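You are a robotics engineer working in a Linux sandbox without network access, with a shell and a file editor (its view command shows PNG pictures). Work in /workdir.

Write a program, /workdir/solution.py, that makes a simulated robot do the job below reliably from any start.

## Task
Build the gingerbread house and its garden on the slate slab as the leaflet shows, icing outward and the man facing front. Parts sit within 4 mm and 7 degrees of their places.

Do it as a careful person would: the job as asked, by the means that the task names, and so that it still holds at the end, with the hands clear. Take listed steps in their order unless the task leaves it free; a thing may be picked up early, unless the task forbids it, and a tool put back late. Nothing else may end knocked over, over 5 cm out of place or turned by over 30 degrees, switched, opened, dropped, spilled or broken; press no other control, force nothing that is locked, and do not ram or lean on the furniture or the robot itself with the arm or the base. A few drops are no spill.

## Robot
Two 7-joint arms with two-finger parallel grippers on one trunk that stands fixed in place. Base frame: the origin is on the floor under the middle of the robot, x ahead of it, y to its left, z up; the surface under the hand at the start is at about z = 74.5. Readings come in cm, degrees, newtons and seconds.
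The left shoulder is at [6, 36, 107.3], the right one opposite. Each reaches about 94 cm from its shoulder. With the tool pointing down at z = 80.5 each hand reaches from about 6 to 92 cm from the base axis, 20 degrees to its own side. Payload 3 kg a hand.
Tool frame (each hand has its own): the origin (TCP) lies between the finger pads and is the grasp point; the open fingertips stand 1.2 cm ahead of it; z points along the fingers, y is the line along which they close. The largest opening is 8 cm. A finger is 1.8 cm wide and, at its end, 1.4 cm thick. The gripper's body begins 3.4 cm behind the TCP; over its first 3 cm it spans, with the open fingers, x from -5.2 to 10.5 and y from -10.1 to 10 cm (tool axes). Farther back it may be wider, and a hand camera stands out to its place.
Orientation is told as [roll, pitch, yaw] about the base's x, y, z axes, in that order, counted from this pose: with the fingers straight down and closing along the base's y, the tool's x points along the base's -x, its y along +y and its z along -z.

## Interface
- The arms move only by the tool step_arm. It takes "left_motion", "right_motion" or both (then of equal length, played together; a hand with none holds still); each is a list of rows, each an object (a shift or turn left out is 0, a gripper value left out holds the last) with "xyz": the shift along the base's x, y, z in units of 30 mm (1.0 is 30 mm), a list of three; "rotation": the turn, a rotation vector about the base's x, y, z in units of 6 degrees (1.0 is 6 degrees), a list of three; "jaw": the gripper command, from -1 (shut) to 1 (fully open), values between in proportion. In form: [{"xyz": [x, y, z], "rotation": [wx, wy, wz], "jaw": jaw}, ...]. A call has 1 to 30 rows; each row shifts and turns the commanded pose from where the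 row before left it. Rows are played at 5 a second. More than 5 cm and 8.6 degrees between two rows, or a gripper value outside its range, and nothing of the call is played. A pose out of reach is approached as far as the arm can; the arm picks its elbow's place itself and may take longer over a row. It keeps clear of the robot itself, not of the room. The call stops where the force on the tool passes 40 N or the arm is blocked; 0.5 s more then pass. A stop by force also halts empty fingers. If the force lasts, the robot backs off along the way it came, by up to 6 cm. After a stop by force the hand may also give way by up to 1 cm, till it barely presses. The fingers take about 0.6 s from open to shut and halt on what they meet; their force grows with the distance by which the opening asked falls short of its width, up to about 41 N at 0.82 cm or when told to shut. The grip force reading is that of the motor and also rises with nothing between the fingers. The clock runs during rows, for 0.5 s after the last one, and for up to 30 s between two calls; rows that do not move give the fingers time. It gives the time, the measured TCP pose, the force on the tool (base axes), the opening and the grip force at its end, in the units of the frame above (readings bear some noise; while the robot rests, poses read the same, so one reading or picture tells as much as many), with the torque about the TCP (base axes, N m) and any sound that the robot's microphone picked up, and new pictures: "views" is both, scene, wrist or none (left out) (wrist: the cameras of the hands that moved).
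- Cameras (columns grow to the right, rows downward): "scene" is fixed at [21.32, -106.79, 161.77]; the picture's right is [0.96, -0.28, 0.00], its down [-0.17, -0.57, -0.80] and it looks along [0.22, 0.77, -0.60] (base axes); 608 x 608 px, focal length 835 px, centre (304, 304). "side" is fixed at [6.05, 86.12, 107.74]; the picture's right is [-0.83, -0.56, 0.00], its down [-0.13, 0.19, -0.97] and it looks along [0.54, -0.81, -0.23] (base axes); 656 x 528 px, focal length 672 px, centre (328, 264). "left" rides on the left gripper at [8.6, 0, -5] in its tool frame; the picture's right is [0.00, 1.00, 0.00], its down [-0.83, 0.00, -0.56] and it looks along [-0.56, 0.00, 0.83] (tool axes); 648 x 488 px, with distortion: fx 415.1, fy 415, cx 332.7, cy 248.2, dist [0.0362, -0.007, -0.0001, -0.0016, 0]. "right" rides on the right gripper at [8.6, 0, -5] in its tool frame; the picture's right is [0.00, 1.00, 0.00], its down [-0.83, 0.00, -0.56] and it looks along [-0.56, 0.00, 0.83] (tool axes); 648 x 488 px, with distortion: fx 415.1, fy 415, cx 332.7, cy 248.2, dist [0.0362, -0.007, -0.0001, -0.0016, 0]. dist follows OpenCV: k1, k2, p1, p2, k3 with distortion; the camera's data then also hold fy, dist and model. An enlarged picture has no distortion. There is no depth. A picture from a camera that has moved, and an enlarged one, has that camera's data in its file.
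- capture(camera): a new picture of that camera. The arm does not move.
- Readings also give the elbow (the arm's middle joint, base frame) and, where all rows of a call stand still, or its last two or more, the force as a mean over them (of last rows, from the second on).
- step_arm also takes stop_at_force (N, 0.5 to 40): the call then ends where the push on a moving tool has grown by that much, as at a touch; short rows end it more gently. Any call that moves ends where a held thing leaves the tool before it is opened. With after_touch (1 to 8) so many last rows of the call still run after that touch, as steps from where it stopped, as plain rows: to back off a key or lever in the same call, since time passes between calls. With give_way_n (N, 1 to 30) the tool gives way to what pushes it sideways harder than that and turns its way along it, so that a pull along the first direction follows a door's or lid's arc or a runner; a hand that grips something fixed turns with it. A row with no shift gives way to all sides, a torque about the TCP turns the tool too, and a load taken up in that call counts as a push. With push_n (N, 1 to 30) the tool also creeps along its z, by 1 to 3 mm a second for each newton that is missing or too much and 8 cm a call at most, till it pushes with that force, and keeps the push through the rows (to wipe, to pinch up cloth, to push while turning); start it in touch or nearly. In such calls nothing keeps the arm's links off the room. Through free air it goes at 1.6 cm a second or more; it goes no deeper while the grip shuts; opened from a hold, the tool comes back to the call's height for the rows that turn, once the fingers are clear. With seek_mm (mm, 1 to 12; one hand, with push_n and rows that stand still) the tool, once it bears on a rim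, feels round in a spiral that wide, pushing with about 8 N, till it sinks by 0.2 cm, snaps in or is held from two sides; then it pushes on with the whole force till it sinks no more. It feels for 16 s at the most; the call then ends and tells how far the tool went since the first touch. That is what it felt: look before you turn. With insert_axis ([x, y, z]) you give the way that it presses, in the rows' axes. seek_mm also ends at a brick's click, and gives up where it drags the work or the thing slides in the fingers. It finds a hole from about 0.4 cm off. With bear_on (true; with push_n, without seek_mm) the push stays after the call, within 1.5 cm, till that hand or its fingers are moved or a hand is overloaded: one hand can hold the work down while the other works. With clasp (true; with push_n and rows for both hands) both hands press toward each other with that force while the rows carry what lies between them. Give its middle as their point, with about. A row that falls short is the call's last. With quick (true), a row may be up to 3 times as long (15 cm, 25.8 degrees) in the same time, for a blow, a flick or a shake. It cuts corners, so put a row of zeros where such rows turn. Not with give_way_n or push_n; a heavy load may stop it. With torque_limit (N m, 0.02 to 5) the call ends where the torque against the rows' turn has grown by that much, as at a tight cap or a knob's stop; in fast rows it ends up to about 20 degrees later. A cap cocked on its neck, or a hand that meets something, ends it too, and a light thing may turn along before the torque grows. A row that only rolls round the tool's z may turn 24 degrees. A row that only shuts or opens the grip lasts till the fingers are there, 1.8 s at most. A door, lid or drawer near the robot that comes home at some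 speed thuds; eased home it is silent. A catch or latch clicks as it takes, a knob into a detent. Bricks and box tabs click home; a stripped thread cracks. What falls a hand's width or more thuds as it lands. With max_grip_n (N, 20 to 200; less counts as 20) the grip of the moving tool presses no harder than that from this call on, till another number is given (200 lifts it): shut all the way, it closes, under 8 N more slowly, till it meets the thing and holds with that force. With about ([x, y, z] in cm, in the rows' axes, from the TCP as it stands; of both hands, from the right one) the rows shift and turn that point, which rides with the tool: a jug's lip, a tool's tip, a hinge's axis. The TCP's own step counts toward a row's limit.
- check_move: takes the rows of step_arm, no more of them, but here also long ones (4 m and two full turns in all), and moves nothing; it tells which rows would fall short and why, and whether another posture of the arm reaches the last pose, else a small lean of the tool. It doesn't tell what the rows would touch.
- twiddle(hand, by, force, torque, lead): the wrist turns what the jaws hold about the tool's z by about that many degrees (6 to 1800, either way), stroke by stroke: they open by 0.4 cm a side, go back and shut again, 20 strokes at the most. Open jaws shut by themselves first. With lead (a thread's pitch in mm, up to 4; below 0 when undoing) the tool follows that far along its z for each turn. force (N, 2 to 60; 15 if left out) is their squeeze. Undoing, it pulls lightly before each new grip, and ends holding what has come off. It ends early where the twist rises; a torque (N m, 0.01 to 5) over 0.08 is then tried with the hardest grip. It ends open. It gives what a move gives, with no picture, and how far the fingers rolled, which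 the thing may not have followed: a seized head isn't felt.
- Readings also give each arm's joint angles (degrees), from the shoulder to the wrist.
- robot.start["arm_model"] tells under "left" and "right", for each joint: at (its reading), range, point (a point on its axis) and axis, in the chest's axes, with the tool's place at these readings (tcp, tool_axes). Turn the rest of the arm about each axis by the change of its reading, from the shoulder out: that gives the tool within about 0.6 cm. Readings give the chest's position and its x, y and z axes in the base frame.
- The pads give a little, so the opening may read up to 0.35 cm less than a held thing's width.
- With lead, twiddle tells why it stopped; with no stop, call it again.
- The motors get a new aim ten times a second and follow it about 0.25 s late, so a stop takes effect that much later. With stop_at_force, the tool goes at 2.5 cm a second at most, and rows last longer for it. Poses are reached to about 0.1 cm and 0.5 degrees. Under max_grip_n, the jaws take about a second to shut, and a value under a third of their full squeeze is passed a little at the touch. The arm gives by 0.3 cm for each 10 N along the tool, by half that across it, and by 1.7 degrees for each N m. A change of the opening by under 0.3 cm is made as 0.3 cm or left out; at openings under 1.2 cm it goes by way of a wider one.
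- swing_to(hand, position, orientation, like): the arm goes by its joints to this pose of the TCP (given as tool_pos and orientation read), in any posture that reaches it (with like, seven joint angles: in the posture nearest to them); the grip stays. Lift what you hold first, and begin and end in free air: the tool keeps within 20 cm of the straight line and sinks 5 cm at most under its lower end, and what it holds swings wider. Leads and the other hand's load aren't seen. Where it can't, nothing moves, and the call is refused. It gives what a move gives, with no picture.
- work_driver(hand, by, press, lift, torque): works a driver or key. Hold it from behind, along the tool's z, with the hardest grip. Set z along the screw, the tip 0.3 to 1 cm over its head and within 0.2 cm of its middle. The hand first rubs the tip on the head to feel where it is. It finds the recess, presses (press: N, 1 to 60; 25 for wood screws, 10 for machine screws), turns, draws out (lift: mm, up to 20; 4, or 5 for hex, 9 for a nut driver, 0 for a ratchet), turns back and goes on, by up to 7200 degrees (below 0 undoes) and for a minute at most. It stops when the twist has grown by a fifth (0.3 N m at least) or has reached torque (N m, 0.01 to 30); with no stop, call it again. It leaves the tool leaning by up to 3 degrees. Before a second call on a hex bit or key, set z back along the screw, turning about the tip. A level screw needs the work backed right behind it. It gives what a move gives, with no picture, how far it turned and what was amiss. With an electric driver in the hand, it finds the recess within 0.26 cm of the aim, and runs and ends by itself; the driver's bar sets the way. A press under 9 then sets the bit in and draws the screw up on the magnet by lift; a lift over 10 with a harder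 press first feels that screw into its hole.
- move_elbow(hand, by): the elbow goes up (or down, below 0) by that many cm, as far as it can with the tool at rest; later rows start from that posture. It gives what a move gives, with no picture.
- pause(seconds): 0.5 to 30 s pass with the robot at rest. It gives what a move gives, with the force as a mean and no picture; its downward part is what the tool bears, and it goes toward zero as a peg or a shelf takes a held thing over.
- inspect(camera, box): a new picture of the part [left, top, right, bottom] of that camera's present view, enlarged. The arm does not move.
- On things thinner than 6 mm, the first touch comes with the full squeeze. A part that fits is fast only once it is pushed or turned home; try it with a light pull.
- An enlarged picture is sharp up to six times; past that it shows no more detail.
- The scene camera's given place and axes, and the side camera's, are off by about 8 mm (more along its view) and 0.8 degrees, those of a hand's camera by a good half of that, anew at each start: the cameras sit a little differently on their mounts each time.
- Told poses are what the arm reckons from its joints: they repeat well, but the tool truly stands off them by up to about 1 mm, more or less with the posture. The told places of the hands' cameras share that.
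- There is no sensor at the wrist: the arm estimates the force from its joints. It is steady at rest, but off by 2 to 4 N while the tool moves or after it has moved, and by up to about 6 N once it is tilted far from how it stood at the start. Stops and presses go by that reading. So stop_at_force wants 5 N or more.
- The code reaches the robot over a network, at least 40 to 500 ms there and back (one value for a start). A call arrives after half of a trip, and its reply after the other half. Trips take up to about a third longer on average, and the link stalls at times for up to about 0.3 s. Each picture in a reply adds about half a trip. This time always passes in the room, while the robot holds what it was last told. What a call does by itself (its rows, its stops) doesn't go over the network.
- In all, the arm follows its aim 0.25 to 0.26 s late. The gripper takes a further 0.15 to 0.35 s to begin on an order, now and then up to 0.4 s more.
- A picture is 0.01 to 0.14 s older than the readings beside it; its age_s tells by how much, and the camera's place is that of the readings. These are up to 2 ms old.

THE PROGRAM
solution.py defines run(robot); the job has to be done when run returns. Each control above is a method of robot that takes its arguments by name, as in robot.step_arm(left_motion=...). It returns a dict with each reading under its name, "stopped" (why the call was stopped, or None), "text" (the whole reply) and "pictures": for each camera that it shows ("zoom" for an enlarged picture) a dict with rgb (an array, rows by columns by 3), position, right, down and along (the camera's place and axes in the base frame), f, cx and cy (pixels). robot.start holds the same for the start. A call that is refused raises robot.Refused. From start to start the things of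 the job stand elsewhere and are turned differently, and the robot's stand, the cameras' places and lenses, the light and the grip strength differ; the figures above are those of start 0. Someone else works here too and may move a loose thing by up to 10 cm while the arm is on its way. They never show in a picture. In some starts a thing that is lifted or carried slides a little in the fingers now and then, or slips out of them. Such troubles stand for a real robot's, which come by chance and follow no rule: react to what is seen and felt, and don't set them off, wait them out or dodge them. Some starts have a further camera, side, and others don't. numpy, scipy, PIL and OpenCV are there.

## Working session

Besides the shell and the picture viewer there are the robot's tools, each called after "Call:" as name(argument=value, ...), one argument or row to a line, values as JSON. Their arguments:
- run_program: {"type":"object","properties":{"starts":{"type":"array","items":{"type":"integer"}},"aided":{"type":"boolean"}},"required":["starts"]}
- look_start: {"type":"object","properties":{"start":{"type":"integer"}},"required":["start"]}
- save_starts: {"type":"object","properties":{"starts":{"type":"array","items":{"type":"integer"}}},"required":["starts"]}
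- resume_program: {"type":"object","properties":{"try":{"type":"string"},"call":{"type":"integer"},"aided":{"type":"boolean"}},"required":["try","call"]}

Start 0 reads:
clock: 0.0
left_tool_pos: [48.12, 41.49, 100.17]
left_orientation: [0.0, 0.0, 0.0]
left_ft_force: [0.0, 0.0, 0.0]
left_torque: [0.0, 0.0, 0.0]
left_grip_width: 8.01
left_finger_force: 0.0
left_joint angles: [-9.5, -15.8, 2.1, 146.9, 0.8, 48.8, -8.0]
left_elbow: [5.4, 35.59, 140.01]
right_tool_pos: [63.01, -0.56, 106.67]
right_orientation: [0.0, 0.0, 0.0]
right_ft_force: [0.0, 0.0, 0.0]
right_torque: [0.0, 0.0, 0.0]
right_grip_width: 8.01
right_finger_force: 0.1
right_joint angles: [28.2, 22.2, 4.4, 88.9, -1.8, 69.0, 32.9]
right_elbow: [22.89, -26.22, 133.49]
chest position: [0.0, -0.01, 107.31]
chest axes: [[1.0, 0.0, 0.0], [0.0, 1.0, 0.0], [0.0, 0.0, 1.0]]
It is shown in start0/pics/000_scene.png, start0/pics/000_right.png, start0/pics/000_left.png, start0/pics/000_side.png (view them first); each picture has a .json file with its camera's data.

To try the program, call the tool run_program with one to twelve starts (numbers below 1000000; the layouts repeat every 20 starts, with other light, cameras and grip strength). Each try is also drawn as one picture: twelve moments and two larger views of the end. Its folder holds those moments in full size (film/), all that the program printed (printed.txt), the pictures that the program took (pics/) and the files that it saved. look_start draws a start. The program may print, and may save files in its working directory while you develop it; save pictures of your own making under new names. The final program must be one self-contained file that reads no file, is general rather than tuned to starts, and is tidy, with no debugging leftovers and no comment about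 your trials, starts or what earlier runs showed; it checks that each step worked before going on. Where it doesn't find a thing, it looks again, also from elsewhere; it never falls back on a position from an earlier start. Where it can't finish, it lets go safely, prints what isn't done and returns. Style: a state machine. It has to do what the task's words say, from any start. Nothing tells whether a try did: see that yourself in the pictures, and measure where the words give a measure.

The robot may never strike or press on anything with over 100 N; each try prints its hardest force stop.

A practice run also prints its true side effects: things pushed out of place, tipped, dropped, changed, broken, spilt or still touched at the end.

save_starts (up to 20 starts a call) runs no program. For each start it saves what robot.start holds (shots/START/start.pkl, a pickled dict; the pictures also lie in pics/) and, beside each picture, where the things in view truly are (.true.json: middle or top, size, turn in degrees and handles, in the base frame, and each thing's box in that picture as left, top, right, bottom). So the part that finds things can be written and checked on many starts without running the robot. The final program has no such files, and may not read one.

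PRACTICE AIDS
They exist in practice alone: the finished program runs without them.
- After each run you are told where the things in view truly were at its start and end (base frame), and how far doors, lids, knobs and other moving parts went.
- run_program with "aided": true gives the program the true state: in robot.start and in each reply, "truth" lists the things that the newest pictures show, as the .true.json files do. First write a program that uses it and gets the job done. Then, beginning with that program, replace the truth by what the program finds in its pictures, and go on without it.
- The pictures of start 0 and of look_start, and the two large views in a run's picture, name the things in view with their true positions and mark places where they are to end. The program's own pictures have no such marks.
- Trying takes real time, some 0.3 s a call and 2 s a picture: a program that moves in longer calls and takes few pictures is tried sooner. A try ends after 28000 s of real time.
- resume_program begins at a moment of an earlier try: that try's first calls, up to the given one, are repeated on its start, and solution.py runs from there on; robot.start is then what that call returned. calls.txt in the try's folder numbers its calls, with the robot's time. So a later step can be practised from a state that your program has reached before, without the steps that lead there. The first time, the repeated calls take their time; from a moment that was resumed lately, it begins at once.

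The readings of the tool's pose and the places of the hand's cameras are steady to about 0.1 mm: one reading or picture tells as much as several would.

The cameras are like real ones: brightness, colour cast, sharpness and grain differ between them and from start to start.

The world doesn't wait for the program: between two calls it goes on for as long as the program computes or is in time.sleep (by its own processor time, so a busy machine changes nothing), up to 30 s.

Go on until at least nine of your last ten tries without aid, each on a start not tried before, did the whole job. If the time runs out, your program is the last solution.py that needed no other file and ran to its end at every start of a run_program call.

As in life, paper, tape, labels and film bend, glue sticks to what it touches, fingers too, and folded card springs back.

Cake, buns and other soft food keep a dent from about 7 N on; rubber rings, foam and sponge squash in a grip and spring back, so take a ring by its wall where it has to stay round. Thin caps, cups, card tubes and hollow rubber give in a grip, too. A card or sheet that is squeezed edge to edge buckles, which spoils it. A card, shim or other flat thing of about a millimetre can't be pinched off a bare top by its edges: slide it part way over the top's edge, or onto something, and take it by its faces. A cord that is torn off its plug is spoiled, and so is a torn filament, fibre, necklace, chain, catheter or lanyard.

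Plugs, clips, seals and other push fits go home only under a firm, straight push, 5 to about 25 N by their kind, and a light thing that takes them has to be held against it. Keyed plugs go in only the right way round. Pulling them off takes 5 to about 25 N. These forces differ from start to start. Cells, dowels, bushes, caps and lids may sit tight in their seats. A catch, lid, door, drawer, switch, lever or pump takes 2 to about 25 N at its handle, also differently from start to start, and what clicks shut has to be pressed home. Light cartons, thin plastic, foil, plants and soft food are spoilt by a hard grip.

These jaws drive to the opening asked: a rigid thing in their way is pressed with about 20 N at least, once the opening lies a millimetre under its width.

```bash
cd /workdir; ls -laR . | head -100; cat start0/pics/*.json; nproc; free -g; python3 -V; pip list 2>/dev/null | head -50
```

```text
.:
total 16
drwxr-xr-x  4 agent agent 4096 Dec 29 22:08 .
drwxr-xr-x 22 root  root  4096 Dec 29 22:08 ..
drwxr-xr-x  2 agent agent 4096 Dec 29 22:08 pics
drwxr-xr-x  3 agent agent 4096 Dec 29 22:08 start0

./pics:
total 8
drwxr-xr-x 2 agent agent 4096 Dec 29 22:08 .
drwxr-xr-x 4 agent agent 4096 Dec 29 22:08 ..

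./start0:
total 12
drwxr-xr-x 3 agent agent 4096 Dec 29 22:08 .
drwxr-xr-x 4 agent agent 4096 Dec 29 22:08 ..
drwxr-xr-x 2 agent agent 4096 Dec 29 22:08 pics

./start0/pics:
total 2028
drwxr-xr-x 2 agent agent   4096 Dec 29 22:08 .
drwxr-xr-x 3 agent agent   4096 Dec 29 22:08 ..
-rw-r--r-- 1 agent agent    269 Jan  1  1970 000_left.json
-rw-r--r-- 1 agent agent 400584 Jan  1  1970 000_left.png
-rw-r--r-- 1 agent agent    270 Jan  1  1970 000_right.json
-rw-r--r-- 1 agent agent 428430 Jan  1  1970 000_right.png
-rw-r--r-- 1 agent agent    197 Jan  1  1970 000_scene.json
-rw-r--r-- 1 agent agent 605644 Jan  1  1970 000_scene.png
-rw-r--r-- 1 agent agent    195 Jan  1  1970 000_side.json
-rw-r--r-- 1 agent agent 613123 Jan  1  1970 000_side.png
{"position": [39.51, 41.56, 105.2], "right": [-0.0, 1.0, 0.0005], "down": [0.8273, -0.0002, 0.5618], "along": [0.5618, 0.0004, -0.8273], "f": 415.1, "cx": 332.7, "cy": 248.2, "fy": 415.0, "dist": [0.0362, -0.007, -0.0001, -0.0016, 0], "model": "radial", "age_s": 0.096}{"position": [54.44, -0.56, 111.77], "right": [-0.0008, 1.0, 0.0004], "down": [0.827, 0.0004, 0.5621], "along": [0.5621, 0.0007, -0.827], "f": 415.1, "cx": 332.7, "cy": 248.2, "fy": 415.0, "dist": [0.0362, -0.007, -0.0001, -0.0016, 0], "model": "radial", "age_s": 0.114}{"position": [21.32, -106.79, 161.77], "right": [0.9602, -0.2792, 0.0], "down": [-0.1667, -0.5733, -0.8022], "along": [0.2239, 0.7703, -0.597], "f": 835.2, "cx": 304.0, "cy": 304.0, "age_s": 0.087}{"position": [6.05, 86.12, 107.74], "right": [-0.8317, -0.5552, 0.0], "down": [-0.1258, 0.1885, -0.974], "along": [0.5407, -0.8101, -0.2267], "f": 672.1, "cx": 328.0, "cy": 264.0, "age_s": 0.113}2
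               total        used        free      shared  buff/cache   available
Mem:               3           0           3           0           0           3
Swap:              0           0           0
Python 3.13.15
```

View /workdir/start0/pics/000_scene.png

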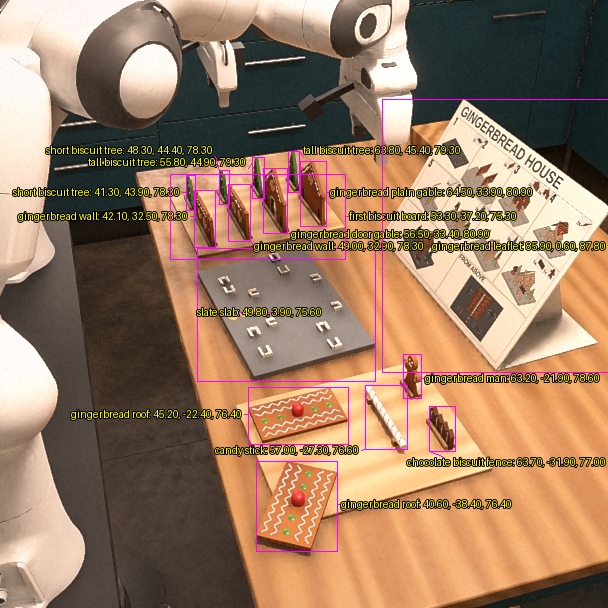

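View /workdir/start0/pics/000_right.png

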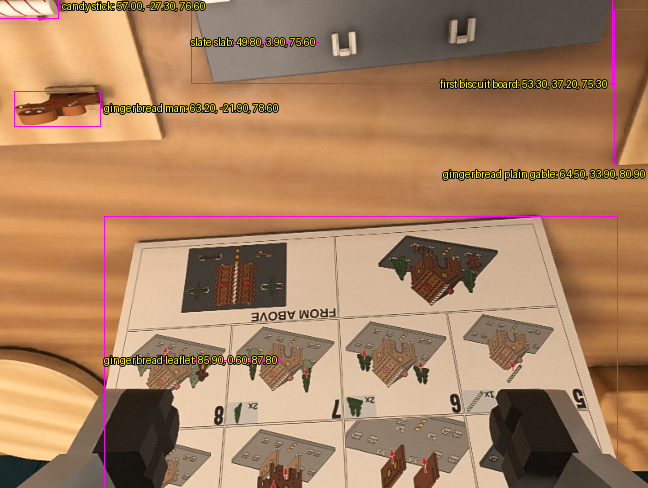

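View /workdir/start0/pics/000_left.png

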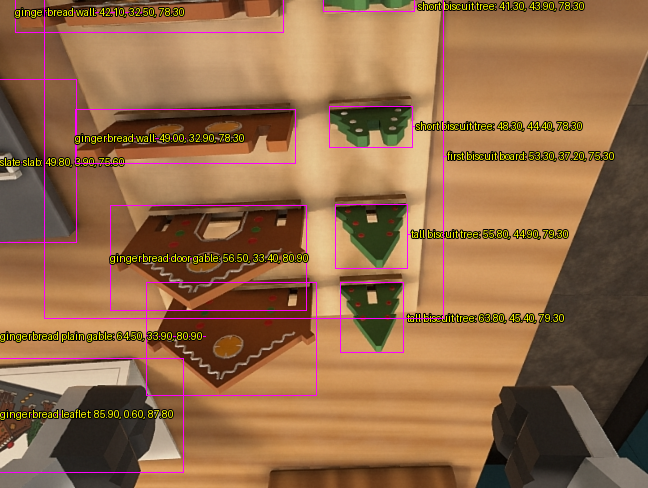

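View /workdir/start0/pics/000_side.png

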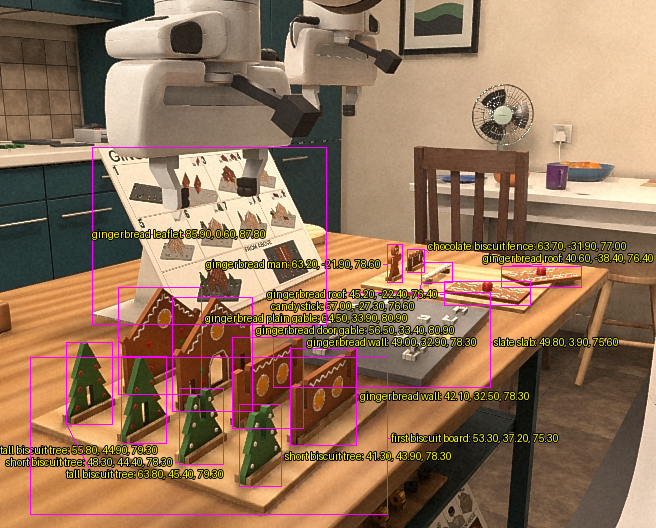

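Call:
save_starts(
  starts=[0,1,2,3,4,5,6,7,8,9,10,11,12,13,14,15,16,17,18,19],
)

```text
shots/0: start.pkl, pics/000_scene.true.json, pics/000_right.true.json, pics/000_left.true.json, pics/000_side.true.json
shots/1: start.pkl, pics/000_scene.true.json, pics/000_right.true.json, pics/000_left.true.json, pics/000_side.true.json
shots/2: start.pkl, pics/000_scene.true.json, pics/000_right.true.json, pics/000_left.true.json, pics/000_side.true.json
shots/3: start.pkl, pics/000_scene.true.json, pics/000_right.true.json, pics/000_left.true.json, pics/000_side.true.json
shots/4: start.pkl, pics/000_scene.true.json, pics/000_right.true.json, pics/000_left.true.json, pics/000_side.true.json
shots/5: start.pkl, pics/000_scene.true.json, pics/000_right.true.json, pics/000_left.true.json, pics/000_side.true.json
shots/6: start.pkl, pics/000_scene.true.json, pics/000_right.true.json, pics/000_left.true.json, pics/000_side.true.json
shots/7: start.pkl, pics/000_scene.true.json, pics/000_right.true.json, pics/000_left.true.json, pics/000_side.true.json
shots/8: start.pkl, pics/000_scene.true.json, pics/000_right.true.json, pics/000_left.true.json, pics/000_side.true.json
shots/9: start.pkl, pics/000_scene.true.json, pics/000_right.true.json, pics/000_left.true.json, pics/000_side.true.json
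shots/10: start.pkl, pics/000_scene.true.json, pics/000_right.true.json, pics/000_left.true.json, pics/000_side.true.json
shots/11: start.pkl, pics/000_scene.true.json, pics/000_right.true.json, pics/000_left.true.json, pics/000_side.true.json
shots/12: start.pkl, pics/000_scene.true.json, pics/000_right.true.json, pics/000_left.true.json, pics/000_side.true.json
shots/13: start.pkl, pics/000_scene.true.json, pics/000_right.true.json, pics/000_left.true.json, pics/000_side.true.json
shots/14: start.pkl, pics/000_scene.true.json, pics/000_right.true.json, pics/000_left.true.json, pics/000_side.true.json
shots/15: start.pkl, pics/000_scene.true.json, pics/000_right.true.json, pics/000_left.true.json, pics/000_side.true.json
shots/16: start.pkl, pics/000_scene.true.json, pics/000_right.true.json, pics/000_left.true.json, pics/000_side.true.json
shots/17: start.pkl, pics/000_scene.true.json, pics/000_right.true.json, pics/000_left.true.json, pics/000_side.true.json
shots/18: start.pkl, pics/000_scene.true.json, pics/000_right.true.json, pics/000_left.true.json, pics/000_side.true.json
shots/19: start.pkl, pics/000_scene.true.json, pics/000_right.true.json, pics/000_left.true.json, pics/000_side.true.json
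```

```bash
cd /workdir; ls -R shots | head -40; python3 -c "
import numpy, scipy, cv2, PIL
print(numpy.__version__, scipy.__version__, cv2.__version__, PIL.__version__)"; python3 -c "import matplotlib; print(matplotlib.__version__)"
```

```text
shots:
0
1
10
11
12
13
14
15
16
17
18
19
2
3
4
5
6
7
8
9

shots/0:
pics
start.pkl

shots/0/pics:
000_left.json
000_left.png
000_left.true.json
000_right.json
000_right.png
000_right.true.json
000_scene.json
000_scene.png
000_scene.true.json
000_side.json
000_side.png
000_side.true.json

2.3.5 1.16.1 4.12.0 12.3.0Traceback (most recent call last):
  File "<string>", line 1, in <module>
    import matplotlib; print(matplotlib.__version__)
    ^^^^^^^^^^^^^^^^^
ModuleNotFoundError: No module named 'matplotlib'
```

```bash
cd /workdir; cat shots/0/pics/000_scene.true.json; echo; python3 -c "
import pickle
s=pickle.load(open('shots/0/start.pkl','rb'))
for k,v in s.items():
    if k=='pictures':
        for c,p in v.items():
            print(c,{a:(b if a!='rgb' else b.shape) for a,b in p.items()})
    else: print(k,':',v)
"
python3 - <<'E'
from PIL import Image
import glob
W=Image.new('RGB',(608*3,608*2))
for b in range(4):
    W=Image.new('RGB',(608*3,608*2))
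    for i in range(6):
        n=b*6+i
        if n<20:
            W.paste(Image.open(f'/workdir/shots/{n}/pics/000_scene.png'),(608*(i%3),608*(i//3)))
    W.save(f'/tmp/scenes{b}.png')
E
```

```text
{"time_s": 0.0, "things": [{"name": "slate slab", "centre": [49.8, 3.9, 75.6], "size": [31.0, 21.0, 2.2], "yaw": -84.0, "tilt": 0, "foot_top_z": [74.5, 76.7], "box": [197, 248, 375, 381]}, {"name": "gingerbread wall", "centre": [42.1, 32.5, 78.3], "size": [12.4, 0.7, 6.0], "yaw": -86.0, "tilt": 0, "foot_top_z": [75.3, 81.3], "box": [194, 190, 215, 247]}, {"name": "gingerbread door gable", "centre": [56.5, 33.4, 80.9], "size": [13.3, 0.7, 11.2], "yaw": -86.0, "tilt": 0, "foot_top_z": [75.3, 86.5], "box": [263, 168, 287, 233]}, {"name": "short biscuit tree", "centre": [41.3, 43.9, 78.3], "size": [5.6, 0.7, 6.0], "yaw": -86.0, "tilt": 0, "foot_top_z": [75.3, 81.3], "box": [186, 175, 195, 210]}, {"name": "tall biscuit tree", "centre": [55.8, 44.9, 79.3], "size": [5.6, 0.7, 8.0], "yaw": -86.0, "tilt": 0, "foot_top_z": [75.3, 83.3], "box": [252, 157, 264, 198]}, {"name": "gingerbread roof", "centre": [45.2, -22.4, 76.4], "size": [7.2, 13.0, 2.3], "yaw": -87.0, "tilt": 0, "foot_top_z": [75.3, 77.6], "box": [248, 387, 348, 444]}, {"name": "gingerbread wall", "centre": [49.0, 32.9, 78.3], "size": [12.4, 0.7, 6.0], "yaw": -86.0, "tilt": 0, "foot_top_z": [75.3, 81.3], "box": [228, 184, 250, 241]}, {"name": "gingerbread plain gable", "centre": [64.5, 33.9, 80.9], "size": [13.3, 0.7, 11.2], "yaw": -86.0, "tilt": 0, "foot_top_z": [75.3, 86.5], "box": [300, 161, 326, 226]}, {"name": "short biscuit tree", "centre": [48.3, 44.4, 78.3], "size": [5.6, 0.7, 6.0], "yaw": -86.0, "tilt": 0, "foot_top_z": [75.3, 81.3], "box": [219, 170, 229, 204]}, {"name": "tall biscuit tree", "centre": [63.8, 45.4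, 79.3], "size": [5.6, 0.7, 8.0], "yaw": -86.0, "tilt": 0, "foot_top_z": [75.3, 83.3], "box": [288, 151, 299, 192]}, {"name": "gingerbread roof", "centre": [40.6, -38.4, 76.4], "size": [7.2, 13.0, 2.3], "yaw": 147.0, "tilt": 0, "foot_top_z": [75.3, 77.6], "box": [256, 461, 337, 551]}, {"name": "gingerbread man", "centre": [63.2, -21.9, 78.6], "size": [4.8, 0.7, 6.6], "yaw": -87.0, "tilt": 0, "foot_top_z": [75.3, 81.9], "box": [403, 354, 421, 398]}, {"name": "chocolate biscuit fence", "centre": [63.7, -31.9, 77.0], "size": [6.4, 0.7, 3.4], "yaw": -87.0, "tilt": 0, "foot_top_z": [75.3, 78.7], "box": [429, 406, 455, 451]}, {"name": "candy stick", "centre": [57.0, -27.3, 76.6], "size": [1.0, 1.0, 13.0], "yaw": 4.0, "tilt": 90, "foot_top_z": [76.1, 77.1], "box": [365, 385, 407, 449]}, {"name": "first biscuit board", "centre": [53.3, 37.2, 75.3], "size": [24.0, 30.0, 1.6], "yaw": -86.0, "tilt": 0, "foot_top_z": [74.5, 76.1], "box": [170, 174, 345, 259]}, {"name": "gingerbread leaflet", "centre": [85.9, 0.6, 87.8], "size": [42.0, 19.3, 26.5], "yaw": -85.0, "tilt": 0, "foot_top_z": [74.5, 101.0], "box": [382, 99, 608, 372]}]}
stopped : None
text : clock: 0.0
left_tool_pos: [48.12, 41.49, 100.17]
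left_orientation: [0.0, 0.0, 0.0]
left_ft_force: [0.0, 0.0, 0.0]
left_torque: [0.0, 0.0, 0.0]
left_grip_width: 8.01
left_finger_force: 0.0
left_joint angles: [-9.5, -15.8, 2.1, 146.9, 0.8, 48.8, -8.0]
left_elbow: [5.4, 35.59, 140.01]
right_tool_pos: [63.01, -0.56, 106.67]
right_orientation: [0.0, 0.0, 0.0]
right_ft_force: [0.0, 0.0, 0.0]
right_torque: [0.0, 0.0, 0.0]
right_grip_width: 8.01
right_finger_force: 0.1
right_joint angles: [28.2, 22.2, 4.4, 88.9, -1.8, 69.0, 32.9]
right_elbow: [22.89, -26.22, 133.49]
chest position: [0.0, -0.01, 107.31]
chest axes: [[1.0, 0.0, 0.0], [0.0, 1.0, 0.0], [0.0, 0.0, 1.0]]
clock : 0.0
left_tool_pos : [48.12, 41.49, 100.17]
left_orientation : [0.0, 0.0, 0.0]
left_ft_force : [0.0, 0.0, 0.0]
left_torque : [0.0, 0.0, 0.0]
left_grip_width : 8.01
left_finger_force : 0.0
left_joint angles : [-9.5, -15.8, 2.1, 146.9, 0.8, 48.8, -8.0]
left_elbow : [5.4, 35.59, 140.01]
right_tool_pos : [63.01, -0.56, 106.67]
right_orientation : [0.0, 0.0, 0.0]
right_ft_force : [0.0, 0.0, 0.0]
right_torque : [0.0, 0.0, 0.0]
right_grip_width : 8.01
right_finger_force : 0.1
right_joint angles : [28.2, 22.2, 4.4, 88.9, -1.8, 69.0, 32.9]
right_elbow : [22.89, -26.22, 133.49]
chest position : [0.0, -0.01, 107.31]
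chest axes : [[1.0, 0.0, 0.0], [0.0, 1.0, 0.0], [0.0, 0.0, 1.0]]
scene {'position': array([  21.32, -106.79,  161.77]), 'right': array([ 0.9602, -0.2792,  0.    ]), 'down': array([-0.1667, -0.5733, -0.8022]), 'along': array([ 0.2239,  0.7703, -0.597 ]), 'f': 835.2, 'cx': 304.0, 'cy': 304.0, 'age_s': 0.087, 'rgb': (608, 608, 3)}
right {'position': array([ 54.44,  -0.56, 111.77]), 'right': array([-8.e-04,  1.e+00,  4.e-04]), 'down': array([8.270e-01, 4.000e-04, 5.621e-01]), 'along': array([ 5.621e-01,  7.000e-04, -8.270e-01]), 'f': 415.1, 'cx': 332.7, 'cy': 248.2, 'fy': 415.0, 'dist': array([ 0.0362, -0.007 , -0.0001, -0.0016,  0.    ]), 'model': 'radial', 'age_s': 0.114, 'rgb': (488, 648, 3)}
left {'position': array([ 39.51,  41.56, 105.2 ]), 'right': array([-0.e+00,  1.e+00,  5.e-04]), 'down': array([ 8.273e-01, -2.000e-04,  5.618e-01]), 'along': array([ 5.618e-01,  4.000e-04, -8.273e-01]), 'f': 415.1, 'cx': 332.7, 'cy': 248.2, 'fy': 415.0, 'dist': array([ 0.0362, -0.007 , -0.0001, -0.0016,  0.    ]), 'model': 'radial', 'age_s': 0.096, 'rgb': (488, 648, 3)}
side {'position': array([  6.05,  86.12, 107.74]), 'right': array([-0.8317, -0.5552,  0.    ]), 'down': array([-0.1258,  0.1885, -0.974 ]), 'along': array([ 0.5407, -0.8101, -0.2267]), 'f': 672.1, 'cx': 328.0, 'cy': 264.0, 'age_s': 0.113, 'rgb': (528, 656, 3)}
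arm_model : {'left': {'at': [-9.54, -15.75, 2.11, 146.94, 0.79, 48.84, -8.04], 'range': [[-164.0, 164.0], [-99.0, 99.0], [-164.0, 164.0], [6.0, 174.0], [-164.0, 164.0], [-33.0, 179.0], [-209.0, 119.0]], 'point': [[6.0, 36.0, 0.0], [6.0, 36.0, 0.0], [-2.46, 34.58, 30.41], [5.41, 35.59, 32.65], [39.42, 40.27, 13.57], [39.42, 40.27, 13.57], [48.13, 41.49, 2.87]], 'axis': [[0.0, 0.0, -1.0], [-0.1657, 0.9862, 0.0], [0.2677, 0.045, -0.9624], [-0.1307, 0.9914, 0.01], [-0.7452, -0.1049, 0.6586], [-0.1397, 0.9902, -0.0004], [0.0005, 0.0004, 1.0]], 'slides': [False, False, False, False, False, False, False], 'tcp': [48.13, 41.49, -7.13], 'tool_axes': [[-1.0, 0.0003, 0.0005], [0.0003, 1.0, -0.0004], [-0.0005, -0.0004, -1.0]]}, 'right': {'at': [28.17, 22.18, 4.43, 88.92, -1.81, 68.98, 32.89], 'range': [[-164.0, 164.0], [-99.0, 99.0], [-164.0, 164.0], [6.0, 174.0], [-164.0, 164.0], [-33.0, 179.0], [-209.0, 119.0]], 'point': [[6.0, -36.0, 0.0], [6.0, -36.0, 0.0], [16.52, -30.37, 29.26], [22.93, -26.21, 26.16], [55.64, -5.34, 20.07], [55.64, -5.34, 20.07], [63.03, -0.56, 9.37]], 'axis': [[0.0, 0.0, 1.0], [-0.4721, 0.8816, 0.0], [0.3328, 0.1782, 0.926], [-0.5337, 0.8452, 0.0292], [0.7836, 0.5072, -0.3588], [-0.5435, 0.8394, -0.0003], [0.0, -0.0003, -1.0]], 'slides': [False, False, False, False, False, False, False], 'tcp': [63.03, -0.57, -0.63], 'tool_axes': [[-1.0, -0.0006, 0.0], [-0.0006, 1.0, -0.0003], [0.0, -0.0003, -1.0]]}}
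```

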